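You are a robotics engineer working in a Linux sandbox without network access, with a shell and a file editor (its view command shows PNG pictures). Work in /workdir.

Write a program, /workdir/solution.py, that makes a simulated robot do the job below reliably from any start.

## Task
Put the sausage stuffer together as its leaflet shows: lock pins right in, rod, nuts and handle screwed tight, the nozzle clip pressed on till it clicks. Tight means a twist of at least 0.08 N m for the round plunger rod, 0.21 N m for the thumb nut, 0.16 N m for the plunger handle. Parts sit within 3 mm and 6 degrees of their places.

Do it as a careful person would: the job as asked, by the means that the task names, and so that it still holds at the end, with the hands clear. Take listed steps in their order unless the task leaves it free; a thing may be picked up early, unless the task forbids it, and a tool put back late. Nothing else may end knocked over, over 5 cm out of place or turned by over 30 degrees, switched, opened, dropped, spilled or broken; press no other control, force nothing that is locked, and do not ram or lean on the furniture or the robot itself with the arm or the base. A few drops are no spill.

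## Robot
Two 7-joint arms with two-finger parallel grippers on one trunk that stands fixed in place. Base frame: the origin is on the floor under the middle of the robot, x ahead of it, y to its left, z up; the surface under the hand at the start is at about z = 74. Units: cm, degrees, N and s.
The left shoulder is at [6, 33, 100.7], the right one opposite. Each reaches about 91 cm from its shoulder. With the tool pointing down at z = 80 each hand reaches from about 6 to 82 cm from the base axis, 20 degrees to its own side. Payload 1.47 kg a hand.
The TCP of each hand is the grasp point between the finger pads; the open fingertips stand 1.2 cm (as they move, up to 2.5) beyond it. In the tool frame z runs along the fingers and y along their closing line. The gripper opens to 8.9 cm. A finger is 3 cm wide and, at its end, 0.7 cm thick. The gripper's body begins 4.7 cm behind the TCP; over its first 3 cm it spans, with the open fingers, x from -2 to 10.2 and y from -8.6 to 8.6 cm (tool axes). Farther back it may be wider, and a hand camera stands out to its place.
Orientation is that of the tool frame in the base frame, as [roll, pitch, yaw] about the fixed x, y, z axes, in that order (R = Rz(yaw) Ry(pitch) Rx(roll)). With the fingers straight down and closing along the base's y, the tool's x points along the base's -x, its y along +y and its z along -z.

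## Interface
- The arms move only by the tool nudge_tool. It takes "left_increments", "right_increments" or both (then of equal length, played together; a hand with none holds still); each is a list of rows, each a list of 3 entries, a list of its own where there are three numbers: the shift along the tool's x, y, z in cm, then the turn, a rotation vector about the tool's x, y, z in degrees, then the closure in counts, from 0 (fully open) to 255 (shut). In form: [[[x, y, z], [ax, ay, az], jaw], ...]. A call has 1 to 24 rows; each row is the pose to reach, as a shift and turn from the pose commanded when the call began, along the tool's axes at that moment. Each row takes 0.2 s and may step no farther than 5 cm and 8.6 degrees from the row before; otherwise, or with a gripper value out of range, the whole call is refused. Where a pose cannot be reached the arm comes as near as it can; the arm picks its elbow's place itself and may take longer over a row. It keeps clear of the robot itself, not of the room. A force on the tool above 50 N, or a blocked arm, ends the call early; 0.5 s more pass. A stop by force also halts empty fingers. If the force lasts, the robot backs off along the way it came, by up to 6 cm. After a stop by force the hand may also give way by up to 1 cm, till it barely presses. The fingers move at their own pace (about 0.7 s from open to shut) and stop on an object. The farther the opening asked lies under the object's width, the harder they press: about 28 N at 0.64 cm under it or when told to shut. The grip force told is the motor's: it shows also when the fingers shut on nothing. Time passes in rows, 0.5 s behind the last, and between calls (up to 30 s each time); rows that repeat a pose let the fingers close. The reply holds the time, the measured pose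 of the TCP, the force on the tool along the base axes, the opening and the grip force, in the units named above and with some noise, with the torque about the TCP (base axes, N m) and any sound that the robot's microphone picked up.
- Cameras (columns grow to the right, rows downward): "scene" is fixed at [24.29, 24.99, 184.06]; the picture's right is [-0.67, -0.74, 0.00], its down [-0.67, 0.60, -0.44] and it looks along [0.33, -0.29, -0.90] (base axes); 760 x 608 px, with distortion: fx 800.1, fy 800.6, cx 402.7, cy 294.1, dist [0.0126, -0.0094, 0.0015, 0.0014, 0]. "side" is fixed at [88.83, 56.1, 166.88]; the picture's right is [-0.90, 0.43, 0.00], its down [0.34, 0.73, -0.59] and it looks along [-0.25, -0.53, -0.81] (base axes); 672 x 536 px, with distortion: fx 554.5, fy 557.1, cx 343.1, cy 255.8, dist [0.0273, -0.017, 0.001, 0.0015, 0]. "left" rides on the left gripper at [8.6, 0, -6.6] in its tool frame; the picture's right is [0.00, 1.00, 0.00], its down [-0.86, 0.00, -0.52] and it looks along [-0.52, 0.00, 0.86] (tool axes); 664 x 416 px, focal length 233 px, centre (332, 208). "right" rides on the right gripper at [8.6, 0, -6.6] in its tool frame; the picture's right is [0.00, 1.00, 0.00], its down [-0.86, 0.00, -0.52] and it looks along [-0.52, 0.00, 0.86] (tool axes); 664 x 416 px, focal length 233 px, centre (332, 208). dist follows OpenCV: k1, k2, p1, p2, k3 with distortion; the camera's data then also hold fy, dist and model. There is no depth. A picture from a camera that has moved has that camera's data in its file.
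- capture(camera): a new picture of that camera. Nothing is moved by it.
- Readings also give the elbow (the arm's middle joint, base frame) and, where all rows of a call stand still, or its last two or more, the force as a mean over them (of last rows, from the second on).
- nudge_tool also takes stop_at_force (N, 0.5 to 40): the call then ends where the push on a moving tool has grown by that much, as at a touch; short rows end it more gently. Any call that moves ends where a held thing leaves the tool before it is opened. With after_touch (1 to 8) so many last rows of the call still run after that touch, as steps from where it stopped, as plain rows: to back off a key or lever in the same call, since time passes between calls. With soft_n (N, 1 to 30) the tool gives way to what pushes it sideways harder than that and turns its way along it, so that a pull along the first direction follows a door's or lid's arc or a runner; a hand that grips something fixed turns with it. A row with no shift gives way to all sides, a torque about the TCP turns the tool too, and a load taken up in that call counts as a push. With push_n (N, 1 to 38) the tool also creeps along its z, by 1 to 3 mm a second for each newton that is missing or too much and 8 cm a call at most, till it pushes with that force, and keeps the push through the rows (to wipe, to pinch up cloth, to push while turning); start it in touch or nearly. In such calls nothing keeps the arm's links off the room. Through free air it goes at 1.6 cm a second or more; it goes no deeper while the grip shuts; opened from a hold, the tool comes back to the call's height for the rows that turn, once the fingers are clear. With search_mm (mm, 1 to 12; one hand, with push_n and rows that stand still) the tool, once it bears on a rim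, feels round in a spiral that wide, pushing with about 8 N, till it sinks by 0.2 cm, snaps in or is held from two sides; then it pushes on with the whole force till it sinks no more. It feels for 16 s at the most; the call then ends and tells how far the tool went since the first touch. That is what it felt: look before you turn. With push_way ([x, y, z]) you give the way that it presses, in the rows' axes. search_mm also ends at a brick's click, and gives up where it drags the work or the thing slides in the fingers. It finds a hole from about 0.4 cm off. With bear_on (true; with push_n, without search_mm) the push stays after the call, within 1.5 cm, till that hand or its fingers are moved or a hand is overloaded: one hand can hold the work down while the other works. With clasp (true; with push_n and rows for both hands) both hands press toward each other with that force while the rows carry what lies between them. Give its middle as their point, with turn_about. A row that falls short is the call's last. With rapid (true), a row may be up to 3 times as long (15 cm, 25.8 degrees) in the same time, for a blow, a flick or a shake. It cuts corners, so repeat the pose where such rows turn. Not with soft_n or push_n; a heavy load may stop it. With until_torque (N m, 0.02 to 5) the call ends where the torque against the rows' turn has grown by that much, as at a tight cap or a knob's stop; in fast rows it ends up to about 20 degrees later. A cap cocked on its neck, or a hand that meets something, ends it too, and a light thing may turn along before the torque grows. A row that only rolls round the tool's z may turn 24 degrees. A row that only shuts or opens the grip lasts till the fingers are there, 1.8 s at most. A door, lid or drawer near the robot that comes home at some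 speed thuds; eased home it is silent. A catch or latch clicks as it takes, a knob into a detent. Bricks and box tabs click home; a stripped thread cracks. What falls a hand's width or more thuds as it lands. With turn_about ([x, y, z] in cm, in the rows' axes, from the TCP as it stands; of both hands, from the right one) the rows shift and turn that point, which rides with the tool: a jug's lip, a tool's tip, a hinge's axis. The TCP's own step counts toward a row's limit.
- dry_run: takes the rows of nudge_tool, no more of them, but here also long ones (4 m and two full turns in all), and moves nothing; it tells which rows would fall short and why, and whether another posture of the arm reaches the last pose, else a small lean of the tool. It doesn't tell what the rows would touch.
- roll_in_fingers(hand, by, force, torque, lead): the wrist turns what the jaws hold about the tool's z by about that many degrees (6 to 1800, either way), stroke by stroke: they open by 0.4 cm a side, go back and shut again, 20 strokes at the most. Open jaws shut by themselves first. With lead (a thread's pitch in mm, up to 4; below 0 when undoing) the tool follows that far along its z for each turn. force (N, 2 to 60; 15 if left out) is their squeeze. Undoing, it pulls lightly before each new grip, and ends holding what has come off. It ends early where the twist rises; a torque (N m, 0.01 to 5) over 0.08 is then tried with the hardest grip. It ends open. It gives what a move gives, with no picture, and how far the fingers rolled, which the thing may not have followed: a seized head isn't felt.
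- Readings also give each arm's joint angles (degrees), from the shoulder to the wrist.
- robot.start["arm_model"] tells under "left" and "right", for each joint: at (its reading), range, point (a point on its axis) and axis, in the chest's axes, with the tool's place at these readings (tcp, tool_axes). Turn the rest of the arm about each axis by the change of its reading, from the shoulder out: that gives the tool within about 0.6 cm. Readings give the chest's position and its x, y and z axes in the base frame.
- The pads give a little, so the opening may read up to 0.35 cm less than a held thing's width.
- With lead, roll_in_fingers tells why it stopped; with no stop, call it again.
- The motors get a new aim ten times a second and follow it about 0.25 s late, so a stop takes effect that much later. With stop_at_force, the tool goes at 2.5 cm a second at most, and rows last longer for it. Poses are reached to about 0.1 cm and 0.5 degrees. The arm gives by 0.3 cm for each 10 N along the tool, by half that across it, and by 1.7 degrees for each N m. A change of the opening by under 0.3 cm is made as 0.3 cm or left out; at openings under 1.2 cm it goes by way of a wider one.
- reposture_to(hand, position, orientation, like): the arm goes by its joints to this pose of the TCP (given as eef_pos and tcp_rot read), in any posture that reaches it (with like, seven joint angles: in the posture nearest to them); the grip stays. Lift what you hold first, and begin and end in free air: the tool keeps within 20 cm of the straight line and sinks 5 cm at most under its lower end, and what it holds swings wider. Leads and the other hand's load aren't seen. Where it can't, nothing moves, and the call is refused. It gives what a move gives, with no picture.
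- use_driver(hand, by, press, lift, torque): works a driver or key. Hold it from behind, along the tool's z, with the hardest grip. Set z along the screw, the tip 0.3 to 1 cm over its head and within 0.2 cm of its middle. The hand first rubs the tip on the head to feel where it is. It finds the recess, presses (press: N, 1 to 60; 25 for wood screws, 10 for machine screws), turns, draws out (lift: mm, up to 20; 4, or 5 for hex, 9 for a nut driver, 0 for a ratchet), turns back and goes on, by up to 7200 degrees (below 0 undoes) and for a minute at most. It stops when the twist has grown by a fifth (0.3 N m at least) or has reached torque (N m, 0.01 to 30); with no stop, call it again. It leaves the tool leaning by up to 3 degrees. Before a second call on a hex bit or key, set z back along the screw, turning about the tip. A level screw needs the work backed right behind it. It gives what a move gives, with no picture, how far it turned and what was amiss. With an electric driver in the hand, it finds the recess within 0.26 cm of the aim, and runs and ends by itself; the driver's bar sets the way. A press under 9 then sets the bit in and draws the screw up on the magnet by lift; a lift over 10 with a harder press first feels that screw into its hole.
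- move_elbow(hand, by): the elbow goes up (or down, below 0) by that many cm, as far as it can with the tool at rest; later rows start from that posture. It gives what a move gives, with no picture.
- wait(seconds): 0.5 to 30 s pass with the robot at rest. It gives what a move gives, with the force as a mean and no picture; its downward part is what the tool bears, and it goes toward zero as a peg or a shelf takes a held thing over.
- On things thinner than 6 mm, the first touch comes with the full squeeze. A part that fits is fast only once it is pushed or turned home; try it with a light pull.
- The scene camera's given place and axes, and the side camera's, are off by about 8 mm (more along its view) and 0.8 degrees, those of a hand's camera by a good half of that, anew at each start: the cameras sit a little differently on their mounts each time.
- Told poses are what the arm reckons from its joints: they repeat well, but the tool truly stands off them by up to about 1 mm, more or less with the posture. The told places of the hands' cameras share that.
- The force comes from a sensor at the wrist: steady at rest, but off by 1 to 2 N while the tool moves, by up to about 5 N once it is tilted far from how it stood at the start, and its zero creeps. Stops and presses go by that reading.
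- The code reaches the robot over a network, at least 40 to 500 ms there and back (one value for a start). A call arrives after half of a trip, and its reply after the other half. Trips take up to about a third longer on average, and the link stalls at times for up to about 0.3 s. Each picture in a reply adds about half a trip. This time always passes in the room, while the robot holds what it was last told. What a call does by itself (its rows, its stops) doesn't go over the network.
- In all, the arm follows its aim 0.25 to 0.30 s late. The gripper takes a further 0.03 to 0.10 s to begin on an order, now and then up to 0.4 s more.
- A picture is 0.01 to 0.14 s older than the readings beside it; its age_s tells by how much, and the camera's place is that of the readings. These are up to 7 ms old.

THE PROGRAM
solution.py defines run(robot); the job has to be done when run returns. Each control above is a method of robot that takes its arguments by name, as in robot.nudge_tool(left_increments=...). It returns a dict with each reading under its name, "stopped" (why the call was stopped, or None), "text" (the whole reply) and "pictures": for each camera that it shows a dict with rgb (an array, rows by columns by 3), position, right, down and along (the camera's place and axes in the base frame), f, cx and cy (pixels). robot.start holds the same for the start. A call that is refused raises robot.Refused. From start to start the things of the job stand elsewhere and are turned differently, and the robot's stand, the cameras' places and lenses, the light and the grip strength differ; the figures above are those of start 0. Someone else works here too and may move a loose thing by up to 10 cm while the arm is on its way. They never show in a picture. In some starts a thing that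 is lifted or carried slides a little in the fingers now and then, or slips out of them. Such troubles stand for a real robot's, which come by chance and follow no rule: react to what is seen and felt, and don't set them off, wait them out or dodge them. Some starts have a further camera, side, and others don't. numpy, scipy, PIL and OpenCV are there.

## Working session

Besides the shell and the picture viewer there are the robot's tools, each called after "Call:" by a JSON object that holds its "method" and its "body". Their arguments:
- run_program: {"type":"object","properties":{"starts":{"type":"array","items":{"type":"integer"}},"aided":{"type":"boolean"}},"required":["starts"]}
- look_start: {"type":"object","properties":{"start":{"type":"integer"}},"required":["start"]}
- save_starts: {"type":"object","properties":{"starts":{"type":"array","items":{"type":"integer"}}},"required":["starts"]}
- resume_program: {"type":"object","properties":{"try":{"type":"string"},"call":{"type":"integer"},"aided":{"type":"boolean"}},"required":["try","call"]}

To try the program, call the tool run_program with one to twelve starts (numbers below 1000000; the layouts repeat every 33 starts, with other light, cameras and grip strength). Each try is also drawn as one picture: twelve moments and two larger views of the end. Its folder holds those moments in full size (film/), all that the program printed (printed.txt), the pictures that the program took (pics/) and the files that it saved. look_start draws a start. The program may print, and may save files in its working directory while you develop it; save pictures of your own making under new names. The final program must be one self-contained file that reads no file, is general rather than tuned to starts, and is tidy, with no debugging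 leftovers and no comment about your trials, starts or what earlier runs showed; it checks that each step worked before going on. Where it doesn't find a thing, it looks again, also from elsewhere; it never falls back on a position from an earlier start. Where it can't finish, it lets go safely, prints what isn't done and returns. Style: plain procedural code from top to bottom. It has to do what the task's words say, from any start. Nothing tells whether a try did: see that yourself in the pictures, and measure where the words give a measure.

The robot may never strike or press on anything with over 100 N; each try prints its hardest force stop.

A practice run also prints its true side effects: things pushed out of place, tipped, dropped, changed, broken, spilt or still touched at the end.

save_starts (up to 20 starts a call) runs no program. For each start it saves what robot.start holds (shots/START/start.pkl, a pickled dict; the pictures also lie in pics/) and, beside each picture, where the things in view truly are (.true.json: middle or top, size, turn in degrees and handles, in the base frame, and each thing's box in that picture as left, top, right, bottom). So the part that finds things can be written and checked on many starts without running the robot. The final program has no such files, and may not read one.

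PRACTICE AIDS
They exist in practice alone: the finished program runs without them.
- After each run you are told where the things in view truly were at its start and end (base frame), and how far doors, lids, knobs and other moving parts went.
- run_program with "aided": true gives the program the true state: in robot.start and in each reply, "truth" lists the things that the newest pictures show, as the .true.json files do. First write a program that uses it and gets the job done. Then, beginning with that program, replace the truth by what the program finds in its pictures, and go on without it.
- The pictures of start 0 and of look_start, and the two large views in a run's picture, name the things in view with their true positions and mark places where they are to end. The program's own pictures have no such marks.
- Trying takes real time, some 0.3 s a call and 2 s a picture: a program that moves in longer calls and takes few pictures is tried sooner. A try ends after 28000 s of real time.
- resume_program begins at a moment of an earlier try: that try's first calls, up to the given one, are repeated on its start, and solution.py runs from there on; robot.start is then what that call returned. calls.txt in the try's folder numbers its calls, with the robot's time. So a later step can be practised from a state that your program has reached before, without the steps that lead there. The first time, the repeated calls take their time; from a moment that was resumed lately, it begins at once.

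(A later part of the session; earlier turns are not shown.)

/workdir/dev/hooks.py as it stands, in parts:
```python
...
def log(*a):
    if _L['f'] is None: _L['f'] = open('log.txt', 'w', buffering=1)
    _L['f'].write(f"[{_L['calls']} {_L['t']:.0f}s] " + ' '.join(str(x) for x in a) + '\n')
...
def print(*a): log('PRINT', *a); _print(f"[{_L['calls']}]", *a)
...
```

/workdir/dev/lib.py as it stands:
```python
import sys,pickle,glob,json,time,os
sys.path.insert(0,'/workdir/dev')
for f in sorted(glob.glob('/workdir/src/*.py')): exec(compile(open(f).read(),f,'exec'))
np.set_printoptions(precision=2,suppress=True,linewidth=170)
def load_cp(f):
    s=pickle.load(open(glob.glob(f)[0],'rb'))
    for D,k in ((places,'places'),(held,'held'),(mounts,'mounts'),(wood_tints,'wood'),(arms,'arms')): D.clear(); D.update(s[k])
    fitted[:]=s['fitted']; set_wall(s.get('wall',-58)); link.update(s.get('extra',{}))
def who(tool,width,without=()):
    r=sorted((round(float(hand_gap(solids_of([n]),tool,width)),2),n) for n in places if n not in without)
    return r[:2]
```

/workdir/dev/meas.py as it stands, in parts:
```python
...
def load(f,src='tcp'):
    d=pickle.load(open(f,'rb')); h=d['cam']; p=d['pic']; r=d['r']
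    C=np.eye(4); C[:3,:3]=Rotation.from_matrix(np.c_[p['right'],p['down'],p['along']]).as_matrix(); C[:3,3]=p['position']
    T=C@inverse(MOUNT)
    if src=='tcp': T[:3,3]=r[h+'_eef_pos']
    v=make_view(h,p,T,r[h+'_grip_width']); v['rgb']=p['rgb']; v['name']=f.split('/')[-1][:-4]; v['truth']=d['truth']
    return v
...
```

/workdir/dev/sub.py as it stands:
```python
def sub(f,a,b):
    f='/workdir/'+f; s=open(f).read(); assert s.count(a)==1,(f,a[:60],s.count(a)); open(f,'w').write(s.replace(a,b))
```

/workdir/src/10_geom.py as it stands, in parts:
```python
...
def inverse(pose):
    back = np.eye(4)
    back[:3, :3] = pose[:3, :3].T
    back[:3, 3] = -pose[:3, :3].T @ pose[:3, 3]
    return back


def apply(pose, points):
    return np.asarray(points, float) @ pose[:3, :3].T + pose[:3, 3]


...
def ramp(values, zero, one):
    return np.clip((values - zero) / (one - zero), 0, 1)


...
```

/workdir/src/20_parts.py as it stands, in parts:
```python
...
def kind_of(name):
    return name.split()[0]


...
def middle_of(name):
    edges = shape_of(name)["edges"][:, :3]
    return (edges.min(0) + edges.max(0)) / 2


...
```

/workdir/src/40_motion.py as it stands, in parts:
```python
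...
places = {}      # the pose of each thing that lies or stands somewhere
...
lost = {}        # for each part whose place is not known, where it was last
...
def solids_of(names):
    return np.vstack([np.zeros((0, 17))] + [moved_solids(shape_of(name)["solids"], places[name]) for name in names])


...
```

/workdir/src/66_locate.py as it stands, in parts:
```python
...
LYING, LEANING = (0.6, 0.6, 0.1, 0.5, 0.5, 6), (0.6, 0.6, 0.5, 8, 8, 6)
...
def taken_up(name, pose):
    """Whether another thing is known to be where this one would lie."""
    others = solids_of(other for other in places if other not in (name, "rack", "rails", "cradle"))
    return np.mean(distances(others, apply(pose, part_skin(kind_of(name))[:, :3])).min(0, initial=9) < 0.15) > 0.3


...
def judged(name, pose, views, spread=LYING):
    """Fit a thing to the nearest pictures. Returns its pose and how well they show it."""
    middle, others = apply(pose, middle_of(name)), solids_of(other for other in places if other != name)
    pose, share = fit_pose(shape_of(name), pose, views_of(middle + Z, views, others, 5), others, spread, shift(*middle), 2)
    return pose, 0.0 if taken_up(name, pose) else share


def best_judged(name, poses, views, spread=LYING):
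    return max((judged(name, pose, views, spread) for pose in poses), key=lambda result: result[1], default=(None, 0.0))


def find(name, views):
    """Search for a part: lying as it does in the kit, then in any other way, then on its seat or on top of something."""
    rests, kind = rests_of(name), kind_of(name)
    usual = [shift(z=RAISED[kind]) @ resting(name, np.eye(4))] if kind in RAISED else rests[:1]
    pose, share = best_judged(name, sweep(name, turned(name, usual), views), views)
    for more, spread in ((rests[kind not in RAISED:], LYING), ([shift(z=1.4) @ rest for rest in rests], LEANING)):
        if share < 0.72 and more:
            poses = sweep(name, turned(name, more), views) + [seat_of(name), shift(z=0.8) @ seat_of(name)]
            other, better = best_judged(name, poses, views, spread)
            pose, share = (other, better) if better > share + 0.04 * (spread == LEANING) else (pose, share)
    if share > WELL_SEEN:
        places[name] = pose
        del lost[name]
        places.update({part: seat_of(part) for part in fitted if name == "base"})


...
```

```bash
cd /workdir; cat dev/hooks.py dev/build.py dev/l.sh dev/v.py
```

```text
# ================= development hooks (never in the final file)
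import warnings; warnings.filterwarnings('ignore')
import time as _time, pickle as _pickle, sys as _sys, traceback as _tb, os as _os
np.set_printoptions(precision=2, suppress=True, linewidth=200)
_L = {'f': None, 'calls': 0, 'pics': 0, 't': 0, 'truth': None, 'last': None}
def log(*a):
    if _L['f'] is None: _L['f'] = open('log.txt', 'w', buffering=1)
    _L['f'].write(f"[{_L['calls']} {_L['t']:.0f}s] " + ' '.join(str(x) for x in a) + '\n')
def say(*a): log('##', *a)
def _state(): return {'places': dict(places), 'held': dict(held), 'wall': ROOM.get('wall', -49), 'lost': dict(lost), 'fitted': list(fitted), 'mounts': dict(mounts), 'wood': dict(wood_tints), 'arms': {h: dict(a) for h, a in arms.items()}, 'calls': _L['calls'], 'extra': {k: v for k, v in link.items() if k != 'robot'}}
def checkpoint(tag):
    log('CHECKPOINT', tag); _pickle.dump(_state(), open(f"cp_{tag.replace(' ', '_')}.pkl", 'wb'))
def restore(robot, s):
    link['robot'] = robot; link.update(s.get('extra', {}))
    places.update(s['places']); held.update(s['held']); set_wall(s.get('wall', -58)); lost.update(s.get('lost', {})); fitted.extend(s['fitted']); mounts.update(s['mounts']); wood_tints.update(s['wood']); arms.update(s['arms']); [a.setdefault('crept',False) for a in arms.values()]; [a.setdefault('gripped',a['width']) for a in arms.values()]; _L['calls'] = s['calls']
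def _p(T): return ' '.join(f'{v:.2f}' for v in T[:3, 3]) + ' | ' + ' '.join(f'{v:.1f}' for v in Rotation.from_matrix(T[:3, :3]).as_euler('xyz', degrees=True))
def _v(v, d=2): return ' '.join(f'{x:.{d}f}' for x in v)
_order = order
def order(control, **kw):
    try: r = _order(control, **kw)
    except Exception as e:
        _L['calls'] += 1; log('REFUSED', control, e); raise
    _L['calls'] += 1; _L['t'] = r['t']; _L['last'] = r
    hands = [h for h in HANDS if kw.get('hand') == h or h + '_increments' in kw] or [_L.get('hand', 'left')]
    _L['hand'] = hands[0]
    extra = [f'{k}: {r[k]}' for k in r if not k.startswith(('left_', 'right_', 'chest', 'left joints', 'right joints')) and k not in ('t', 'text', 'truth', 'pictures', 'stopped', 'hardest press of base, trunk or arm so far')]
    opts = {k: v for k, v in kw.items() if not k.endswith('_increments') and k not in ('hand', 'position', 'orientation', 'like')}
    for h in hands:
        a = arms[h]; rows = kw.get(h + '_increments')
        log(control[:5], h[0], (f'{len(rows)}r j{rows[-1][2]}' if rows else ''), opts or '', _p(a['pose']), 'F', _v(a['force'], 1), 'T', _v(a['torque']), 'w', a['width'], a['squeeze'], 'q', _v(a['joints'], 0), 'ey', round(min(99, wall_room(h, a['joints'])[0])),
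            ('dq %.0f' % abs(a['joints'] - kw['like']).max() if 'like' in kw else ''), ('STOP ' + r['stopped'].replace('stopped in ', '').replace('the force on the tool changed by as much', 'force')[:110]) if r['stopped'] else '', extra or '')
    return r
_view_from = view_from
def view_from(hand, picture):
    v = _view_from(hand, picture); _L['pics'] += 1; v['id'] = f"v{_L['calls']:04d}"
    cv2.imwrite(f"{v['id']}{hand[0]}.png", picture['rgb'][:, :, ::-1])
    _pickle.dump({'hand': hand, 'tool': v['tool'], 'width': v['width'], 'robot': v['robot'], 'pic': {k: x for k, x in picture.items() if k != 'rgb'}, 'state': _state(), 'truth': _L['truth']}, open(f"{v['id']}{hand[0]}.pkl", 'wb'))
    return v
def look(hand):
    r = link['robot'].capture(camera=hand); _L['calls'] += 1; _L['truth'] = r.get('truth')
    log('look', hand)
    return view_from(hand, r['pictures'][hand])
def truth_of(*words):
    return [(t['name'], t['centre'], t['yaw'], t['tilt'], t['foot_top_z']) for t in _L['truth'] or [] if any(w in t['name'] for w in words)]
_refit = refit
def refit(name, views, *a, **k):
    pose, share = _refit(name, views, *a, **k)
    log('refit', name, _p(pose), 'moved', _v(apply(pose, middle_of(name)) - apply(places[name], middle_of(name))), f'share {share:.2f}')
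    return pose, share
_refit_held = refit_held
def refit_held(view, *a, **k):
    pose, share = _refit_held(view, *a, **k); name, g = held[view['hand']]
    c = shift(z=fingertip(view['width']) - 0.8)
    log('held', name, 'change', _v(step_between(c, pose @ inverse(g) @ c)), f'share {share:.2f}')
    return pose, share
_refit_machine = refit_machine
def refit_machine(view):
    b = places['base']; s = _refit_machine(view); log('machine moved', _v(step_between(b, places['base'])), f'share {s:.2f}'); return s
_calibrate = calibrate
def calibrate(views):
    s = _calibrate(views); log('calibrated', round(s, 2), len(views), *[h + ' ' + _v(step_between(MOUNT, mounts[h])) for h in HANDS], 'base', _p(places['base'])); return s
_choose_grip = choose_grip
def choose_grip(name, *a, **k):
    t = _time.process_time(); g = _choose_grip(name, *a, **k)
    log('grip', name, None if g is None else (g['hand'], _p(g['tool']), round(g['total'], 2)), f'cpu {_time.process_time() - t:.1f}'); return g
_refit_top = refit_top
def refit_top(name, view):
    b = places[name]; s = _refit_top(name, view); log('top', name, _v(places[name][:2, 3]), 'off seat', _v(places[name][:2, 3] - seat_of(name)[:2, 3]), f'share {s:.2f}'); return s
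_line_up = line_up
def line_up(hand, name):
    g, w = _line_up(hand, name); log('lined up', name, 'err', _v(step_between(g, load_pose(hand))), truth_of(kind_of(name))); _L['goal'] = g; return g, w
_insert = insert
def insert(hand, name):
    _insert(hand, name); log('inserted', name, _v(step_between(_L['goal'], load_pose(hand))))
_press = press
def press(*a, **k):
    s = _press(*a, **k); log('pressed, short', round(s, 2)); return s
_find = find
def find(name, views):
    t = _time.process_time(); _find(name, views); log('find', name, _p(places[name]) if name in places else 'NOT FOUND', f'cpu {_time.process_time() - t:.0f}')
_best_judged = best_judged
def best_judged(name, *a, **k):
    pose, share = _best_judged(name, *a, **k); log('judged', name, None if pose is None else _p(pose), f'{share:.2f}'); return pose, share
_keep_trying = keep_trying
def keep_trying(step, *a):
    tag = a[0] if a else step.__name__
    checkpoint(tag); return _keep_trying(step, *a)
_recover = recover
def recover(*a): log('RECOVER', a, 'held', [v[0] for v in held.values()], 'lost', list(lost)); _recover(*a)
_print = print
def print(*a): log('PRINT', *a); _print(f"[{_L['calls']}]", *a)
_note_lost = note_lost
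def note_lost(name, pose): log('LOST', name, _p(pose), truth_of(kind_of(name))); _note_lost(name, pose)
import sys,glob,base64,pickle
# usage: build.py final | build.py dev [exp.py] [checkpoint.pkl]
src=''.join(open(f).read() for f in sorted(glob.glob('/workdir/src/*.py')))
if sys.argv[1]=='dev':
    src+=open('/workdir/dev/hooks.py').read()+'\n'+open('/workdir/dev/truthpose.py').read()
    for a in sys.argv[2:]:
        if a.endswith('.pkl'):
            raw=open(a,'rb').read(); src+=f"\nimport base64\nSTATE=_pickle.loads(base64.b64decode({base64.b64encode(raw)!r}))\n"; print('resume at call',pickle.loads(raw)['calls'])
        else: src+='\n'+open(a).read()
    src+='''
_run=run
def run(robot):
    t=_time.time()
    try: _run(robot)
    except BaseException: log(_tb.format_exc()); print(_tb.format_exc()[-700:])
    log('END real',round(_time.time()-t),'cpu',round(_time.process_time()))
'''
open('/workdir/solution.py','w').write(src); compile(src,'s','exec'); print(len(src.splitlines()),'lines')
#!/bin/bash
# compact log: l.sh RUN [from] [to]
f=$(ls -d /workdir/runs/$1*)/log.txt
awk -v a=${2:-0} -v b=${3:-99999} '{n=substr($1,2)+0} $1 ~ /^\[[0-9]/ {on=(n>=a && n<=b)} on' $f | grep -v ' look \| repos ' | sed -E 's/ q( -?[0-9]+){7} ey -?[0-9]+//; s/np.float64//; s/stop_at_force/saf/; s/ +$//' | cut -c1-${W:-210}
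# usage: v.py RUN "ids" [cols] [size] [names for overlay/crop, comma separated; '-' none] [raw]
exec(open('/workdir/dev/lib.py').read())
def load_view(run,i,after=False):
    f=glob.glob(f'{run}/v{int(i):04d}?.pkl')[0]; d=pickle.load(open(f,'rb')); s=d['state']
    for D,k in ((places,'places'),(held,'held'),(mounts,'mounts'),(wood_tints,'wood'),(arms,'arms')): D.clear(); D.update(s[k])
    fitted[:]=s['fitted']; set_wall(s.get('wall',-58)); link.update(s.get('extra',{}))
    pic=dict(d['pic'],rgb=cv2.imread(f[:-3]+'png')[:,:,::-1].copy())
    v=make_view(d['hand'],pic,d['tool'],d['width']); v['robot']=d['robot']; v['rgb']=pic['rgb']; v['name']=str(i); v['truth']=d['truth']
    return v
def tile(v,items,size=520,draw=True,pad=14,gain=None):
    E=[outline(v,m,p,o) for m,p,o in items]; E=[e for e in E if len(e['pixels'])>2]
    if E:
        px=np.vstack([e['pixels'] for e in E]); lo=px.min(0)-pad; hi=px.max(0)+pad
    else: lo=np.zeros(2); hi=np.array([664,416.])
    s=size/max(hi-lo); M=np.array([[s,0,-lo[0]*s],[0,s,-lo[1]*s]])
    im=cv2.warpAffine(v['rgb'][:,:,::-1],M,(int((hi-lo)[0]*s),int((hi-lo)[1]*s)),flags=cv2.INTER_CUBIC)
    im=(255*(im/255.*(gain or min(2.5,215/np.percentile(im,98)))).clip(0,1)**0.8).astype(np.uint8)
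    for e in E if draw else ():
        miss,cl=match_edges(v,e,2)
        for q,m,c in zip(e['pixels'],miss,cl): cv2.circle(im,tuple(((q-lo)*s*4).astype(int)),5,(0,255,0) if abs(m)<1 and c>0.25 else (255,0,255),-1,cv2.LINE_AA,2)
    if v['tool'][0,0]<0.3: im=im[::-1,::-1].copy()
    cv2.putText(im,v['name'],(4,16),0,0.5,(0,255,255),1); return im
def sheet(tiles,cols,out='/workdir/tmp/a.png'):
    rows=[]
    for i in range(0,len(tiles),cols):
        r=tiles[i:i+cols]; H=max(t.shape[0] for t in r); rows.append(np.hstack([cv2.copyMakeBorder(t,0,H-t.shape[0],0,2,0) for t in r]))
    W=max(r.shape[1] for r in rows); cv2.imwrite(out,np.vstack([cv2.copyMakeBorder(r,0,2,0,W-r.shape[1],0) for r in rows]))
def items_of(v,names):
    it=[]
    fingers=moved_solids(joined(pad_shape(v['width']),linkage_shape(v['width']))['solids'],v['tool'])
    for n in names:
        if n in places: it.append((shape_of(n),places[n],np.vstack([solids_of(o for o in places if o!=n),v['robot']])))
        for h,(m,g) in held.items():
            if m==n: it.append((shape_of(n),(v['tool'] if h==v['hand'] else arms[h]['pose'])@g,np.vstack([solids_of(places),fingers])))
    return it
if __name__=='__main__':
    a=sys.argv; run=glob.glob('/workdir/runs/'+a[1]+'*')[0]; cols=int(a[3]) if len(a)>3 else 3; size=int(a[4]) if len(a)>4 else 520
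    names=a[5].split(',') if len(a)>5 else []
    T=[]
    for i in a[2].split():
        v=load_view(run,i); T.append(tile(v,items_of(v,names),size,draw=len(a)<7))
    sheet(T,cols)
```

```bash
cd /workdir; python3 - <<'E'
import json,glob,numpy as np,collections
R=collections.defaultdict(list)
for f in sorted(glob.glob('shots/*/pics/*scene*.true.json')):
    d=json.load(open(f))
    things=d if isinstance(d,list) else d.get('things',d)
    for t in things:
        R[t['name']].append(t.get('centre') or t.get('middle') or t.get('top'))
for k,v in R.items():
    v=np.array([x for x in v if x is not None],float)
    if len(v): print(k,len(v),v.min(0).round(0),v.max(0).round(0))
E
cat dev/truthpose.py | head -40
```

```text
stuffer base 40 [65. -4. 78.] [74. 10. 78.]
yellow gasket 40 [ 44. -23.  76.] [59. -8. 76.]
white piston 40 [ 63. -43.  76.] [ 93. -21.  76.]
blue seal 40 [ 44. -34.  76.] [ 58. -19.  76.]
steel barrel 40 [ 35. -32.  79.] [ 81. -10.  79.]
square post 80 [66. 15. 84.] [78. 40. 84.]
lock pin 80 [46. -5. 75.] [66. 26. 75.]
red crossbar 40 [ 37. -44.  75.] [ 69. -13.  75.]
white nozzle 40 [47. 25. 77.] [72. 46. 77.]
thumb nut 80 [ 38. -18.  75.] [59. 17. 75.]
round plunger rod 40 [67. 20. 81.] [78. 35. 81.]
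plunger handle 40 [45. 15. 75.] [69. 34. 76.]
nozzle clip 40 [33.  3. 75.] [64. 41. 75.]
NAMES={'stuffer base':'base','yellow gasket':'gasket','white piston':'piston','blue seal':'seal','steel barrel':'barrel','square post':'post','lock pin':'pin','red crossbar':'crossbar','white nozzle':'nozzle','thumb nut':'nut','round plunger rod':'rod','plunger handle':'handle','nozzle clip':'clip'}
def truth_poses(T,flip=False):
    P={}; cnt={}
    for t in sorted(T,key=lambda t:-t['centre'][1]):
        if t['name'] not in NAMES: continue
        k=NAMES[t['name']]; n=k
        if k in('post','pin','nut'): cnt[k]=cnt.get(k,0)+1; n=f'{k} {cnt[k]}'
        R=turn(z=t['yaw']+90)
        if k in('handle','clip') and t['tilt']>45: R=R@turn(y=-90 if flip else 90)
        if k=='crossbar' or k=='post': R=turn(z=wrapped(t['yaw']+90,180))
        mid=np.array([0,0,3.7]) if k=='base' else middle_of(k)
        P[n]=shift(*t['centre'])@R@shift(*-mid)
        if k in('base','piston','barrel','nut','crossbar') and t['foot_top_z'][0]<74.1: P[n][2,3]=BENCH
    return P
def truth_fixtures(P):
    g,s=P['gasket'][:3,3],P['seal'][:3,3]; m=(g*1.06+s*0.94)/2
    F={'rails':shift(m[0],m[1],BENCH)@turn(z=heading(g-s)-90)}
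    if 'rod' in P: F['rack']=shift(*P['rod'][:2,3],BENCH)@turn(z=heading(P['post 1'][:3,0]))
    if 'nozzle' in P: F['cradle']=shift(z=-2.8)@P['nozzle']
    b=P['base'][:3,3]
    F['leaflet']=shift(b[0]+10.5,b[1],BENCH)
    return F
```

```bash
cd /workdir; python3 - <<'E'
exec(open('dev/sub.py').read())
f='src/66_locate.py'
sub(f,'''    others = solids_of(other for other in places if other not in (name, "rack", "rails", "cradle"))
    return np.mean(''','''    others = solids_of(other for other in places if other not in (name, "rack", "rails", "cradle"))
    offsets = [apply(inverse(places[other]) @ pose, middle_of(name)) for other in places if kind_of(other) == "leaflet" and other != name]
    return any(x > 0 and abs(y) < 23 for x, y, _ in offsets) or np.mean(''')
sub(f,'''def best_judged(name, poses, views, spread=LYING):
    return max((judged(name, pose, views, spread) for pose in poses), key=lambda result: result[1], default=(None, 0.0))
''','''def belief(name, pose, share):
    """A lost part is more likely near where it was than far from there."""
    return share - (0.12 * ramp(np.linalg.norm(pose[:2, 3] - lost[name][:2]), 15, 50) if share and name in lost else 0)


def best_judged(name, poses, views, spread=LYING):
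    return max((judged(name, pose, views, spread) for pose in poses), key=lambda result: belief(name, *result), default=(None, 0.0))
''')
sub(f,'''            pose, share = (other, better) if better > share + 0.04 * (spread == LEANING) else (pose, share)
''','''            if belief(name, other, better) > belief(name, pose, share) + (0.08 if spread == LEANING else 0.02):
                pose, share = other, better
''')
E
python3 dev/build.py dev
```

```text
2335 lines
```

Call:
{"method": "run_program", "body": {"starts": [8,4,2,24], "aided": true}}

```text
start 8: the program ran to its end; ended at 3501 s after 1382 calls; force stops 0; side effects: none; picture: runs/037_start8/film.png
truly, at the start (base frame, cm): stuffer base middle [64.7, -1.8, 77.7], turned -88.0 degrees; yellow gasket middle [46.8, -21.9, 75.5], turned -89.0 degrees; white piston middle [77.7, -36.5, 76.3], turned 137.0 degrees; blue seal middle [47.0, -33.4, 75.6], turned -89.0 degrees; steel barrel middle [72.5, -21.4, 79.0], turned -95.0 degrees; square post middle [73.2, 25.0, 84.3], turned -92.0 degrees; lock pin middle [51.5, 10.1, 74.8], turned -97.0 degrees; square post middle [72.9, 15.0, 84.3], turned -92.0 degrees; lock pin middle [50.0, 2.2, 74.8], turned -73.0 degrees; red crossbar middle [62.6, -26.7, 74.7], turned -93.0 degrees; white nozzle middle [54.0, 35.0, 76.8], turned -125.0 degrees; thumb nut middle [45.6, -4.8, 74.9], turned 36.0 degrees; thumb nut middle [49.8, -12.8, 74.9], turned -94.0 degrees; round plunger rod middle [73.0, 20.0, 81.1], turned -92.0 degrees; plunger handle middle [64.7, 18.5, 75.1], turned -76.0 degrees; nozzle clip middle [40.8, 20.2, 74.7], turned -23.0 degrees
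truly, at the end (base frame, cm): 
[214] Trouble: the barrel is not where it was.
[290] Trouble: the fingers met something on their way to the post 1.
[297] Trouble: the fingers met something on their way to the post 1.
[326] Trouble: the fingers met something on their way to the post 1.
[333] Trouble: the fingers met something on their way to the post 1.
[543] Trouble: the nut 2 slipped out of the fingers.
[721] Trouble: no hand gets a good grip on the nut 2.
[903] Trouble: no hand gets a good grip on the nut 2.
[1059] Trouble: no hand gets a good grip on the nut 2.
[1235] Trouble: no hand gets a good grip on the nut 2.
[1308] Trouble: the left arm cannot reach where it should go.
[1379] Trouble: the left arm cannot reach where it should go.
[1380] Trouble: the left arm cannot reach where it should go.
[1382] Not done: nut 2, handle, nozzle, clip.

start 4: the program ran to its end; ended at 1114 s after 520 calls; force stops 0; side effects: stuffer nut1 is still touched; picture: runs/037_start4/film.png
truly, at the start (base frame, cm): stuffer base middle [69.6, -3.6, 77.7], turned -83.0 degrees; yellow gasket middle [52.4, -22.2, 75.5], turned -85.0 degrees; white piston middle [69.3, -22.3, 76.3], turned 156.0 degrees; blue seal middle [53.3, -33.7, 75.6], turned -85.0 degrees; steel barrel middle [35.2, -10.5, 79.0], turned -4.0 degrees; square post middle [73.5, 25.5, 84.3], turned -90.0 degrees; lock pin middle [52.7, 5.1, 74.8], turned -103.0 degrees; square post middle [73.5, 15.5, 84.3], turned -90.0 degrees; lock pin middle [57.2, 0.9, 74.8], turned -89.0 degrees; red crossbar middle [68.2, -43.9, 74.7], turned 172.0 degrees; white nozzle middle [61.0, 25.3, 76.8], turned -90.0 degrees; thumb nut middle [57.4, -5.5, 74.9], turned 96.0 degrees; thumb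 nut middle [49.6, -1.7, 74.9], turned 73.0 degrees; round plunger rod middle [73.5, 20.5, 81.1], turned -90.0 degrees; plunger handle middle [63.3, 14.8, 75.1], turned 141.0 degrees; nozzle clip middle [43.9, 28.6, 74.7], turned -164.0 degrees
truly, at the end (base frame, cm): stuffer base middle [60.2, -3.3, 78.1], turned -83.0 degrees; yellow gasket middle [60.1, -3.4, 80.7], turned 43.0 degrees; white piston middle [60.2, -3.3, 84.1], turned -151.0 degrees; blue seal middle [60.2, -3.4, 83.2], turned 71.0 degrees; steel barrel middle [60.2, -3.6, 86.0], turned -86.0 degrees; square post middle [59.1, 4.8, 86.0], turned -83.0 degrees; lock pin middle [58.3, 4.7, 78.5], turned -82.0 degrees; square post middle [61.2, -11.6, 85.1], turned -83.0 degrees; lock pin middle [60.3, -11.5, 77.6], turned -82.0 degrees; red crossbar middle [60.2, -3.6, 93.2], turned 98.0 degrees; white nozzle middle [61.0, 25.3, 76.8], turned -90.0 degrees; thumb nut middle [48.1, 15.0, 74.9], turned 96.0 degrees; thumb nut middle [59.1, 4.6, 96.0], turned -65.0 degrees; round plunger rod middle [60.2, -3.6, 91.6], turned -123.0 degrees; plunger handle middle [63.3, 14.8, 75.1], turned 141.0 degrees; nozzle clip middle [43.9, 28.6, 74.7], turned -164.0 degrees
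[282] Trouble: the fingers met something on their way to the post 1.
[289] Trouble: the fingers met something on their way to the post 1.
[318] Trouble: the fingers met something on their way to the post 1.
[325] Trouble: the fingers met something on their way to the post 1.
[463] Trouble: the nut 1 did not go in.
[465] Trouble: the nut 1 slipped out of the fingers.
[513] Trouble: the left arm cannot reach where it should go.
[514] Trouble: the left arm cannot reach where it should go.
[515] Trouble: the left arm cannot reach where it should go.
[516] Trouble: the left arm cannot reach where it should go.
[517] Trouble: the left arm cannot reach where it should go.
[518] Trouble: the left arm cannot reach where it should go.
[520] Not done: nut 1, nut 2, handle, nozzle, clip.

start 2: the program ran to its end; ended at 624 s after 268 calls; force stops 0; side effects: none; picture: runs/037_start2/film.png
truly, at the start (base frame, cm): stuffer base middle [70.1, 8.0, 77.7], turned -92.0 degrees; yellow gasket middle [52.6, -13.8, 75.5], turned -94.0 degrees; white piston middle [69.4, -31.0, 76.3], turned -83.0 degrees; blue seal middle [51.8, -25.2, 75.6], turned -94.0 degrees; steel barrel middle [69.4, -12.8, 79.0], turned 123.0 degrees; square post middle [73.5, 35.5, 84.3], turned -90.0 degrees; lock pin middle [55.1, 17.8, 74.8], turned -82.0 degrees; square post middle [73.5, 25.5, 84.3], turned -90.0 degrees; lock pin middle [57.8, 11.8, 74.8], turned -107.0 degrees; red crossbar middle [40.7, -15.3, 74.7], turned -107.0 degrees; white nozzle middle [50.0, 39.4, 76.8], turned -96.0 degrees; thumb nut middle [52.3, 4.6, 74.9], turned -163.0 degrees; thumb nut middle [46.2, 3.7, 74.9], turned -58.0 degrees; round plunger rod middle [73.5, 30.5, 81.1],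 turned -90.0 degrees; plunger handle middle [55.5, 28.9, 75.1], turned -2.0 degrees; nozzle clip middle [45.2, 29.6, 74.7], turned 112.0 degrees
truly, at the end (base frame, cm): stuffer base middle [57.8, 6.2, 77.7], turned -96.0 degrees; yellow gasket middle [57.8, 6.1, 80.3], turned -162.0 degrees; white piston middle [57.7, 6.2, 83.7], turned -104.0 degrees; blue seal middle [57.7, 6.2, 82.8], turned -155.0 degrees; steel barrel middle [69.4, -12.8, 79.0], turned 123.0 degrees; square post middle [73.5, 35.5, 84.3], turned -90.0 degrees; lock pin middle [42.0, 17.9, 74.8], turned -38.0 degrees; square post middle [73.5, 25.5, 84.3], turned -90.0 degrees; lock pin middle [36.0, -2.9, 74.8], turned 61.0 degrees; red crossbar middle [40.7, -15.3, 74.7], turned -107.0 degrees; white nozzle middle [50.0, 39.4, 76.8], turned -96.0 degrees; thumb nut middle [36.0, 2.7, 74.9], turned -163.0 degrees; thumb nut middle [46.2, 3.7, 74.9], turned -58.0 degrees; round plunger rod middle [63.1, 12.6, 76.2], turned 96.0 degrees; plunger handle middle [55.5, 28.9, 75.1], turned -2.0 degrees; nozzle clip middle [45.2, 29.6, 74.7], turned 112.0 degrees
[181] Trouble: the rod slipped out of the fingers.
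[206] Trouble: no hand can get at the rod.
[226] Trouble: no hand can get at the rod.
[226] Trouble: no hand can get at the rod.
[246] Trouble: no hand can get at the rod.
[246] Trouble: no hand can get at the rod.
[266] Trouble: no hand can get at the rod.
[266] Trouble: no hand can get at the rod.
[268] Not done: rod, barrel, post 2, post 1, pin 1, pin 2, crossbar, nut 1, nut 2, handle, nozzle, clip.

start 24: the program ran to its end; ended at 1222 s after 564 calls; force stops 0; side effects: none; picture: runs/037_start24/film.png
truly, at the start (base frame, cm): stuffer base middle [68.1, 5.3, 77.7], turned -91.0 degrees; yellow gasket middle [51.3, -17.1, 75.5], turned -126.0 degrees; white piston middle [78.3, -32.4, 76.3], turned -130.0 degrees; blue seal middle [44.7, -26.5, 75.6], turned -126.0 degrees; steel barrel middle [71.3, -17.6, 79.0], turned -57.0 degrees; square post middle [72.6, 34.0, 84.3], turned -85.0 degrees; lock pin middle [53.6, 9.6, 74.8], turned -111.0 degrees; square post middle [73.4, 24.0, 84.3], turned -85.0 degrees; lock pin middle [53.3, -5.4, 74.8], turned -99.0 degrees; red crossbar middle [61.9, -24.6, 74.7], turned 90.0 degrees; white nozzle middle [58.2, 38.5, 76.8], turned -103.0 degrees; thumb nut middle [41.0, 8.1, 74.9], turned 9.0 degrees; thumb nut middle [48.1, 2.5, 74.9], turned -35.0 degrees; round plunger rod middle [73.0, 29.0, 81.1], turned -85.0 degrees; plunger handle middle [62.3, 26.0, 75.1], turned 71.0 degrees; nozzle clip middle [54.4, 17.6, 74.7], turned -124.0 degrees
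truly, at the end (base frame, cm): stuffer base middle [61.8, 2.5, 77.7], turned -93.0 degrees; yellow gasket middle [61.9, 2.6, 80.3], turned -159.0 degrees; white piston middle [61.8, 2.6, 83.7], turned 4.0 degrees; blue seal middle [61.9, 2.5, 82.8], turned -20.0 degrees; steel barrel middle [61.8, 2.4, 85.6], turned -51.0 degrees; square post middle [62.2, 10.7, 85.1], turned -93.0 degrees; lock pin middle [61.4, 10.7, 77.6], turned -95.0 degrees; square post middle [61.4, -5.7, 85.1], turned -93.0 degrees; lock pin middle [60.6, -5.6, 77.6], turned -93.0 degrees; red crossbar middle [61.8, 2.5, 92.7], turned 88.0 degrees; white nozzle middle [58.2, 38.5, 76.8], turned -103.0 degrees; thumb nut middle [39.1, 3.1, 74.9], turned 5.0 degrees; thumb nut middle [48.1, 2.5, 74.9], turned -35.0 degrees; round plunger rod middle [61.8, 2.6, 91.2], turned -58.0 degrees; plunger handle middle [62.3, 26.0, 75.1], turned 71.0 degrees; nozzle clip middle [47.9, 18.2, 74.7], turned 2.0 degrees
[255] Trouble: the fingers met something on their way to the post 2.
[262] Trouble: the fingers met something on their way to the post 2.
[424] Trouble: the nut 1 did not go in.
[434] Trouble: the nut 1 did not go in.
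[481] Trouble: the nut 1 did not go in.
[483] Trouble: the left arm cannot reach where it should go.
[520] Trouble: the left arm cannot reach where it should go.
[520] Trouble: the left arm cannot reach where it should go.
[555] Trouble: the left arm cannot reach where it should go.
[555] Trouble: the left arm cannot reach where it should go.
[564] Not done: nut 1, nut 2, handle, nozzle, clip.
```

```bash
cd /workdir; grep -h "END" runs/037*/log.txt; grep -h CHECKPOINT runs/037_start8/log.txt | tr '\n' ';' | sed 's/CHECKPOINT//g'; echo; W=200 dev/l.sh 037_start8 208 218;  W=200 dev/l.sh 037_start8 283 300
```

```text
[268 624s] END real 1139 cpu 471
[564 1222s] END real 2466 cpu 221
[520 1114s] END real 2127 cpu 294
[1382 3501s] END real 6982 cpu 2938
[0 0s]  survey;[35 95s]  bring_base_near;[76 171s]  gasket;[95 194s]  piston;[115 223s]  seal;[133 248s]  rod;[210 375s]  barrel;[259 498s]  post 2;[282 532s]  post 1;[376 686s]  pin 1;[402 734s]  pin 2;[429 782s]  crossbar;[451 822s]  nut 1;[523 944s]  nut 2;
[208 373s] nudge l 1r j181  60.77 -0.96 97.04 | -179.9 0.3 -105.8 F 0.1 0.2 -0.1 T -0.01 0.02 -0.01 w 2.6 0.0
[209 375s] nudge l 7r j181  60.77 -0.94 101.99 | -179.9 0.3 -105.8 F 0.4 -0.1 0.0 T 0.02 0.05 -0.01 w 2.6 0.1
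[210 375s] machine moved -0.01 0.03 -0.01 0.00 0.00 0.06 share 0.86
[210 375s] refit rod 60.77 -1.00 84.78 | 0.2 0.2 -0.4 moved 0.10 -0.06 -0.03 share 0.90
[210 375s] CHECKPOINT barrel
[210 375s] grip barrel ('right', '72.65 -21.33 82.16 | 178.1 45.0 -91.3', (5.4)) cpu 4.2
[212 383s] nudge r 1r j0  34.05 -26.96 103.98 | 180.0 0.0 -0.1 F 0.1 0.0 0.1 T 0.00 0.00 0.00 w 8.84 0.0
[214 385s] refit barrel 72.29 -21.55 73.82 | 0.6 1.3 -0.4 moved -0.17 -0.15 0.00 share 0.31
[214 385s] refit barrel 72.29 -21.61 73.94 | 0.6 1.3 9.1 moved -0.16 -0.19 0.12 share 0.50
[214 385s] LOST barrel 72.46 -21.40 73.82 | 0.6 1.3 -0.0 [('steel barrel', [72.5, -21.4, 79.0], -95.0, 0, [74.0, 84.0])]
[214 385s] PRINT Trouble: the barrel is not where it was.
[214 385s] RECOVER (False,) held [] lost ['barrel']
[215 387s] nudge r 1r j1  72.73 -24.82 85.71 | 178.0 45.0 -91.5 F -0.5 2.0 -0.5 T -0.15 -0.06 -0.04 w 8.84 0.2
[216 389s] nudge r 7r j1  72.81 -28.46 89.20 | 178.0 45.0 -91.6 F -0.4 2.1 -0.4 T -0.17 -0.04 -0.03 w 8.84 0.1
[218 392s] nudge l 1r j0  33.98 31.05 104.01 | 179.9 -0.1 0.0 F 0.2 -0.1 0.0 T 0.02 0.03 -0.01 w 8.88 0.0
[283 533s] nudge l 1r j175  58.99 -9.09 95.32 | -179.6 16.0 179.6 F 0.2 -0.1 -0.2 T 0.03 0.02 0.00 w 2.65 0.0
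[288 544s] refit post 1 73.17 25.03 74.85 | 0.1 -0.1 0.3 moved 0.04 0.04 -0.00 share 0.90
[289 544s] nudge l 1r j175  73.11 26.29 91.23 | 179.8 15.0 90.3 F 0.2 0.3 0.3 T -0.02 0.03 -0.01 w 2.65 0.1
[290 547s] nudge l 8r j175 {'saf': 8} 73.18 25.60 88.85 | 179.5 15.1 90.3 F 0.1 0.1 1.2 T 0.02 0.01 -0.01 w 2.65 0.0  STOP row 8 (left hand): force as was asked; the commanded pose now lies on the row
[290 547s] PRINT Trouble: the fingers met something on their way to the post 1.
[290 547s] RECOVER (False,) held [] lost []
[291 548s] nudge l 1r j179  73.14 25.63 88.84 | 180.0 15.0 90.4 F 0.1 0.1 2.3 T 0.00 0.02 -0.01 w 2.65 0.0
[292 549s] nudge l 7r j179  73.11 26.95 93.66 | 179.9 14.9 90.4 F 0.1 -0.1 0.5 T 0.04 0.00 -0.02 w 2.65 0.0
[292 549s] grip post 1 ('left', '73.16 25.27 87.31 | 179.9 15.0 90.3', (0.67)) cpu 0.1
[293 550s] nudge l 1r j175  73.11 26.92 93.62 | 180.0 14.9 90.4 F 0.3 0.1 0.0 T -0.01 0.04 -0.02 w 2.65 0.0
[295 552s] refit post 1 73.17 25.05 74.85 | 0.1 -0.1 1.4 moved -0.00 0.02 0.00 share 0.86
[296 553s] nudge l 1r j175  73.07 26.39 91.21 | -180.0 14.9 91.4 F 0.0 0.2 0.2 T -0.01 0.00 -0.01 w 2.65 0.0
[297 555s] nudge l 8r j175 {'saf': 8} 73.25 25.63 88.85 | 179.8 15.0 91.4 F 0.2 0.5 1.5 T -0.07 0.02 -0.02 w 2.65 0.1  STOP row 8 (left hand): force as was asked; the commanded pose now lies on the ro
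[297 555s] PRINT Trouble: the fingers met something on their way to the post 1.
[297 555s] RECOVER (True,) held [] lost []
[298 556s] nudge l 1r j179  73.18 25.69 88.86 | 179.8 15.0 91.4 F 0.3 0.3 2.4 T -0.03 0.02 -0.03 w 2.65 0.2
[299 558s] nudge l 7r j179  73.12 27.07 93.58 | 179.8 14.9 91.4 F 0.2 0.2 -0.3 T -0.02 0.03 -0.02 w 2.65 0.0
[300 559s] nudge l 1r j0  73.10 27.02 93.61 | 179.9 14.9 91.4 F 0.2 0.2 0.0 T -0.03 0.02 -0.02 w 8.88 0.0
```

```bash
cd /workdir; python3 - <<'E'
import glob,os,re
for r in ('037_start24','037_start2'):
    L=open(f'runs/{r}/log.txt').read().splitlines()
    T={}
    for l in L:
        m=re.match(r'\[(\d+) (\d+)s\]',l)
        if m: T[int(m[1])]=int(m[2])
    F=sorted(glob.glob(f'runs/{r}/v*.png'))
    t0=os.path.getmtime(F[0])
    print(r,len(F),' '.join(f"{int(os.path.basename(f)[1:5])}:{T.get(int(os.path.basename(f)[1:5]))}:{os.path.getmtime(f)-t0:.0f}" for f in F[::5]))
E
nproc; free -g | head -2; uptime
```

```text
037_start24 135 0:0:0 15:29:20 25:83:254 37:117:286 57:154:317 77:192:346 102:235:375 121:259:398 141:293:426 160:324:455 226:448:755 247:505:870 271:547:932 283:570:964 306:610:1035 328:662:1161 359:725:1270 393:788:1384 415:828:1475 439:934:1871 453:959:1899 467:991:1944 492:1069:2204 505:1098:2252 520:1126:2283 534:1161:2348 546:1184:2385
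037_start2 81 0:0:0 15:27:17 25:78:246 37:108:273 58:142:302 78:176:332 102:216:359 121:239:377 141:263:402 160:288:425 192:361:537 204:387:562 216:437:676 230:494:813 242:514:846 254:570:999 266:590:1030
2
               total        used        free      shared  buff/cache   available
Mem:               3           0           3           0           0           3
 03:16:37 up  7:18,  0 users,  load average: 0.35, 0.53, 0.58
```

```bash
cd /workdir; python3 dev/v.py 037_start8 "214 288 295" 3 460 "barrel,post 1"; W=220 dev/l.sh 037_start8 326 376 | grep -v "nudge . 1r" | cut -c1-170 | tail -22
```

```text
[333 619s] PRINT Trouble: the fingers met something on their way to the post 1.
[333 619s] RECOVER (True,) held [] lost []
[335 622s] nudge l 7r j176  73.15 24.96 94.08 | 180.0 0.1 -91.9 F 0.1 0.1 0.1 T -0.01 0.02 -0.01 w 2.75 0.1
[354 654s] grip post 1 ('left', '73.16 25.81 84.66 | 180.0 45.0 88.2', (1.32)) cpu 0.3
[360 665s] refit post 1 73.12 24.94 74.84 | 0.1 -0.0 -0.2 moved -0.02 -0.06 -0.00 share 0.92
[362 668s] nudge l 8r j175 {'saf': 8} 73.10 25.73 84.69 | 179.7 45.0 89.4 F -0.4 0.2 0.2 T 0.01 -0.05 0.04 w 2.75 0.0
[364 671s] nudge l 6r j255  73.12 25.73 89.15 | 179.9 44.9 89.7 F -0.3 0.0 -2.8 T 0.00 -0.04 0.03 w 1.41 28.2
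[365 671s] held post 1 change -0.19 0.01 0.05 0.12 1.60 -0.40 share 0.96
[367 673s] held post 1 change -0.06 0.00 0.03 0.01 1.00 0.11 share 0.92
[367 673s] machine moved -0.04 0.03 0.02 0.00 0.00 0.60 share 0.73
[368 674s] nudge l 2r j255 {'saf': 5} 60.56 8.32 89.12 | 179.1 48.1 89.5 F -0.2 0.0 -2.4 T 0.05 -0.02 0.02 w 1.41 28.1
[369 674s] held post 1 change -0.03 0.00 0.02 0.01 0.25 0.03 share 0.97
[369 674s] machine moved -0.01 -0.02 0.00 0.00 0.00 0.15 share 0.74
[370 676s] lined up post 1 err -0.03 0.03 4.03 0.18 0.20 -0.20 [('square post', [60.7, 7.5, 88.8], -91.0, 3, [79.3, 98.4]), ('square post', [60.8, -9.3, 85.0], -90.0, 0, 
[371 678s] nudge l 24r j255 {'saf': 4} 60.62 8.31 88.53 | 179.0 48.1 89.4 F -0.3 0.2 -2.5 T 0.01 -0.03 0.03 w 1.41 28.0  STOP row 7 (left hand): force as was asked; the c
[372 682s] nudge l 2r j255 {'push_n': 8, 'search_mm': 3, 'push_way': [0.7405097777463663, -0.002737642368309067, 0.6720400413868677]} 60.76 8.19 85.35 | 179.6 48.1 89.7 F
[372 682s] inserted post 1 0.05 -0.09 0.24 0.19 0.53 -0.37
[374 685s] nudge l 7r j180  60.77 11.89 88.67 | 179.6 48.0 89.8 F -0.4 0.1 0.0 T 0.00 -0.04 0.03 w 2.65 0.1
[376 686s] machine moved -0.00 0.00 -0.01 0.00 0.00 -0.57 share 0.69
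[376 686s] refit post 1 60.76 7.29 75.53 | 0.8 0.1 -0.5 moved 0.06 -0.05 0.04 share 0.87
[376 686s] CHECKPOINT pin 1
[376 686s] grip pin 1 ('left', '43.97 11.24 76.97 | 179.9 -15.0 -142.5', (3.62)) cpu 0.5
```

View /workdir/tmp/a.png

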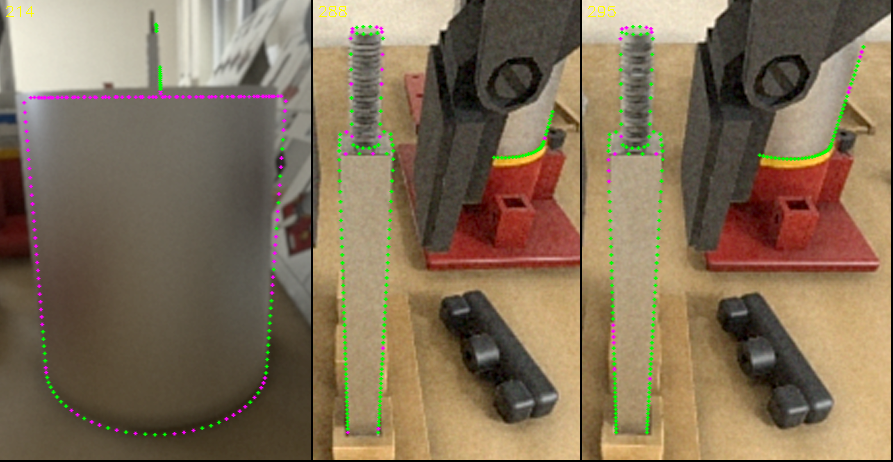

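```bash
cd /workdir; W=230 dev/l.sh 037_start24 408 437 | grep -v "nudge . 1r" ; W=230 dev/l.sh 037_start4 452 470 | grep -v "nudge . 1r"
```

```text
[410 822s] refit nut 1 40.95 8.06 74.11 | -0.0 0.0 0.0 moved -0.09 -0.01 -0.00 share 0.97
[412 826s] nudge l 8r j119 {'saf': 8} 40.95 8.04 77.13 | -179.9 0.2 -29.8 F -0.4 0.3 -0.8 T -0.05 -0.05 -0.02 w 4.68 0.1
[414 828s] nudge l 3r j255  40.92 8.08 79.13 | -179.9 0.2 -29.8 F -0.5 0.2 -0.4 T -0.03 -0.07 -0.01 w 2.88 28.6
[415 828s] held nut 1 change -0.02 -0.01 0.02 0.01 -0.79 -0.00 share 0.85
[418 832s] held nut 1 change -0.01 0.00 0.01 0.00 -0.34 -0.00 share 0.82
[418 832s] machine moved -0.02 -0.21 0.04 0.00 0.00 -0.72 share 0.81
[418 832s] top post 1 62.43 10.66 off seat 0.15 0.08 share 0.00
[419 835s] nudge l 4r j255 {'saf': 5} 62.15 10.51 98.37 | -179.0 -1.2 -47.9 F -0.4 0.0 -0.7 T 0.02 -0.06 -0.01 w 2.88 27.7
[420 835s] held nut 1 change 0.01 0.00 -0.00 0.00 0.06 -0.00 share 0.80
[421 836s] lined up nut 1 err -0.03 -0.02 1.93 0.24 -0.18 -0.21 [('thumb nut', [62.2, 10.5, 96.1], -10.0, 1, [95.2, 97.1]), ('thumb nut', [48.1, 2.5, 74.9], -35.0, 0, [74.0, 75.8])]
[422 838s] nudge l 15r j255 {'saf': 4} 62.17 10.43 97.73 | -178.9 -1.2 -48.0 F -0.4 0.2 -0.4 T -0.03 -0.02 -0.01 w 2.88 27.7  STOP row 8 (left hand): force as was asked; the commanded pose now lies on the row's line, as far along 
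[423 856s] nudge l 2r j255 {'push_n': 8, 'search_mm': 3, 'push_way': [-0.019530285735522134, 0.005093858876035642, 0.9984889926753203]} 62.19 10.19 97.71 | -179.1 -1.4 -48.4 F -0.6 0.9 6.5 T 0.00 -0.04 -0.02 w 2.88 27.7   ['the le
[424 873s] nudge l 2r j255 {'push_n': 8, 'search_mm': 5, 'push_way': [-0.023113511991862984, 0.0015979360426621597, 0.9984241884673775]} 61.70 10.38 97.73 | -178.9 -2.0 -48.0 F 0.7 -1.8 7.4 T -0.10 -0.09 -0.03 w 2.88 27.6   ['the 
[424 873s] PRINT Trouble: the nut 1 did not go in.
[424 873s] RECOVER (False,) held ['nut 1'] lost []
[425 874s] nudge l 4r j255 {'saf': 15} 61.52 10.61 98.94 | -179.1 -1.4 -47.9 F -0.4 0.5 -0.9 T -0.06 -0.05 -0.02 w 2.88 27.9
[426 875s] nudge l 2r j255 {'saf': 15} 61.76 10.34 99.57 | -178.9 -1.6 -47.9 F -0.1 0.6 -1.7 T -0.08 -0.02 -0.02 w 2.88 28.1
[428 879s] held nut 1 change -0.01 -0.00 0.04 -0.02 0.83 -0.00 share 0.92
[428 879s] machine moved -0.01 0.12 -0.01 -0.00 -0.00 0.54 share 0.76
[428 879s] top post 1 62.24 10.80 off seat 0.04 0.09 share 0.57
[429 881s] nudge l 4r j255 {'saf': 5} 61.94 10.59 98.24 | 179.9 0.7 -152.5 F -0.2 0.3 -0.4 T -0.05 -0.01 -0.02 w 2.88 27.8
[430 881s] held nut 1 change -0.01 -0.01 -0.00 -0.02 0.22 0.00 share 0.91
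[431 883s] lined up nut 1 err -0.01 -0.03 1.87 -0.18 -0.09 -0.27 [('thumb nut', [61.9, 10.6, 96.0], -114.0, 1, [95.0, 96.9]), ('thumb nut', [48.1, 2.5, 74.9], -35.0, 0, [74.0, 75.8])]
[432 885s] nudge l 15r j255 {'saf': 4} 61.95 10.61 97.72 | 179.8 0.6 -152.5 F -0.4 0.8 0.0 T -0.09 -0.03 -0.02 w 2.88 27.9  STOP row 7 (left hand): force as was asked; the commanded pose now lies on the row's line, as far along as
[433 902s] nudge l 2r j255 {'push_n': 8, 'search_mm': 3, 'push_way': [-0.0034891006044622396, -0.001233414583909092, 0.9960771642800559]} 62.04 10.26 97.70 | 180.0 1.1 -152.6 F -0.7 1.0 6.8 T -0.01 -0.10 -0.02 w 2.88 27.7   ['the 
[434 919s] nudge l 2r j255 {'push_n': 8, 'search_mm': 5, 'push_way': [0.0052072558065142625, 0.002267841942014663, 0.9960678459395489]} 61.50 10.41 97.68 | -179.5 1.2 -152.4 F 0.1 -1.1 7.4 T -0.07 -0.10 -0.03 w 2.88 27.7   ['the l
[434 919s] PRINT Trouble: the nut 1 did not go in.
[434 919s] RECOVER (True,) held ['nut 1'] lost []
[435 921s] nudge l 4r j255 {'saf': 15} 61.36 10.66 98.85 | -180.0 0.8 -152.3 F -0.5 0.4 -0.7 T -0.06 -0.07 -0.02 w 2.88 28.1
[436 922s] nudge l 2r j255 {'saf': 15} 61.47 10.39 99.56 | -179.8 1.2 -152.2 F -0.4 0.4 -0.7 T -0.05 -0.04 -0.02 w 2.88 27.8
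[436 922s] grip nut 1 ('left', '42.00 -6.00 76.97 | 180.0 0.0 -15.0', (1.25)) cpu 1.0
[436 922s] grip nut 1 ('left', '39.00 3.00 76.97 | 180.0 0.0 -15.0', (1.1)) cpu 0.8
[436 922s] grip nut 1 ('left', '42.00 12.00 76.97 | -180.0 0.0 -165.0', (1.04)) cpu 0.8
[436 922s] grip nut 1 ('left', '42.00 -15.00 76.97 | -180.0 0.0 150.0', (1.5)) cpu 1.1
[436 922s] grip nut 1 ('left', '36.00 18.00 76.97 | -180.0 0.0 -120.0', (4.57)) cpu 0.9
[436 922s] grip nut 1 None cpu 0.5
[436 922s] grip nut 1 ('left', '36.00 -21.00 76.97 | 180.0 0.0 -30.0', (1.85)) cpu 1.1
[436 922s] grip nut 1 ('left', '42.00 24.00 76.97 | 180.0 0.0 -60.0', (0.98)) cpu 0.9
[452 878s] held nut 1 change -0.07 0.00 0.05 -0.02 0.34 0.00 share 0.82
[457 890s] held nut 1 change -0.03 -0.00 0.03 -0.05 -0.20 0.00 share 0.82
[457 890s] machine moved 0.17 0.07 -0.02 -0.00 0.00 0.16 share 0.60
[457 890s] top post 1 60.73 4.79 off seat 0.00 0.00 share 0.44
[458 892s] nudge l 4r j255 {'saf': 5} 60.93 4.86 97.66 | 179.7 0.1 31.7 F -0.1 0.5 3.8 T -0.04 0.06 0.01 w 3.0 28.3
[459 892s] held nut 1 change -0.01 0.00 0.01 -0.01 -0.13 -0.00 share 0.82
[460 894s] lined up nut 1 err -0.09 0.17 1.90 0.20 0.08 -0.16 [('thumb nut', [50.7, 15.2, 74.9], 97.0, 0, [74.0, 75.8]), ('thumb nut', [60.9, 4.8, 95.5], -60.0, 1, [94.6, 96.4])]
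[461 895s] nudge l 15r j255 {'saf': 4} 61.11 4.82 97.68 | 179.6 -0.5 31.6 F 0.2 0.5 0.5 T -0.05 0.08 0.02 w 3.0 27.8  STOP row 4 (left hand): force as was asked; the commanded pose now lies on the row's line, as far along as the t
[462 907s] nudge l 2r j255 {'push_n': 8, 'search_mm': 3, 'push_way': [-0.008367609338968416, -0.005218729632345257, 0.9850791909578777]} 60.64 5.32 97.15 | 179.2 0.6 31.6 F 0.5 -5.6 7.3 T -0.37 -0.02 0.04 w 3.0 28.4   ['the left t
[463 924s] nudge l 2r j255 {'push_n': 8, 'search_mm': 5, 'push_way': [0.010545172316164933, -0.012095404839895359, 0.9849978502544221]} 61.04 4.89 97.07 | -179.8 0.2 29.9 F 0.1 0.6 7.6 T 0.09 0.06 0.02 w 3.0 27.5   ['the left tool
[463 924s] PRINT Trouble: the nut 1 did not go in.
[463 924s] RECOVER (False,) held ['nut 1'] lost []
[464 926s] nudge l 4r j255 {'saf': 15} 60.92 4.88 97.25 | -179.7 0.5 29.9 F 0.0 0.1 -5.2 T 0.01 0.07 0.02 w 3.0 28.2  STOP row 4 (left hand): force as was asked; the commanded pose now lies on the row's line, as far along as the t
[465 928s] LOST nut 1 59.09 5.93 98.75 | -1.5 -0.8 -135.0 [('thumb nut', [50.7, 15.2, 74.9], 97.0, 0, [74.0, 75.8]), ('thumb nut', [60.9, 4.8, 95.5], -60.0, 1, [94.6, 96.4])]
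[465 928s] PRINT Trouble: the nut 1 slipped out of the fingers.
[465 928s] RECOVER (True,) held [] lost ['nut 1']
[467 932s] nudge l 7r j221  59.29 5.80 107.38 | -179.3 1.0 30.0 F 0.2 0.1 -0.3 T -0.03 0.05 0.00 w 1.2 0.1
```

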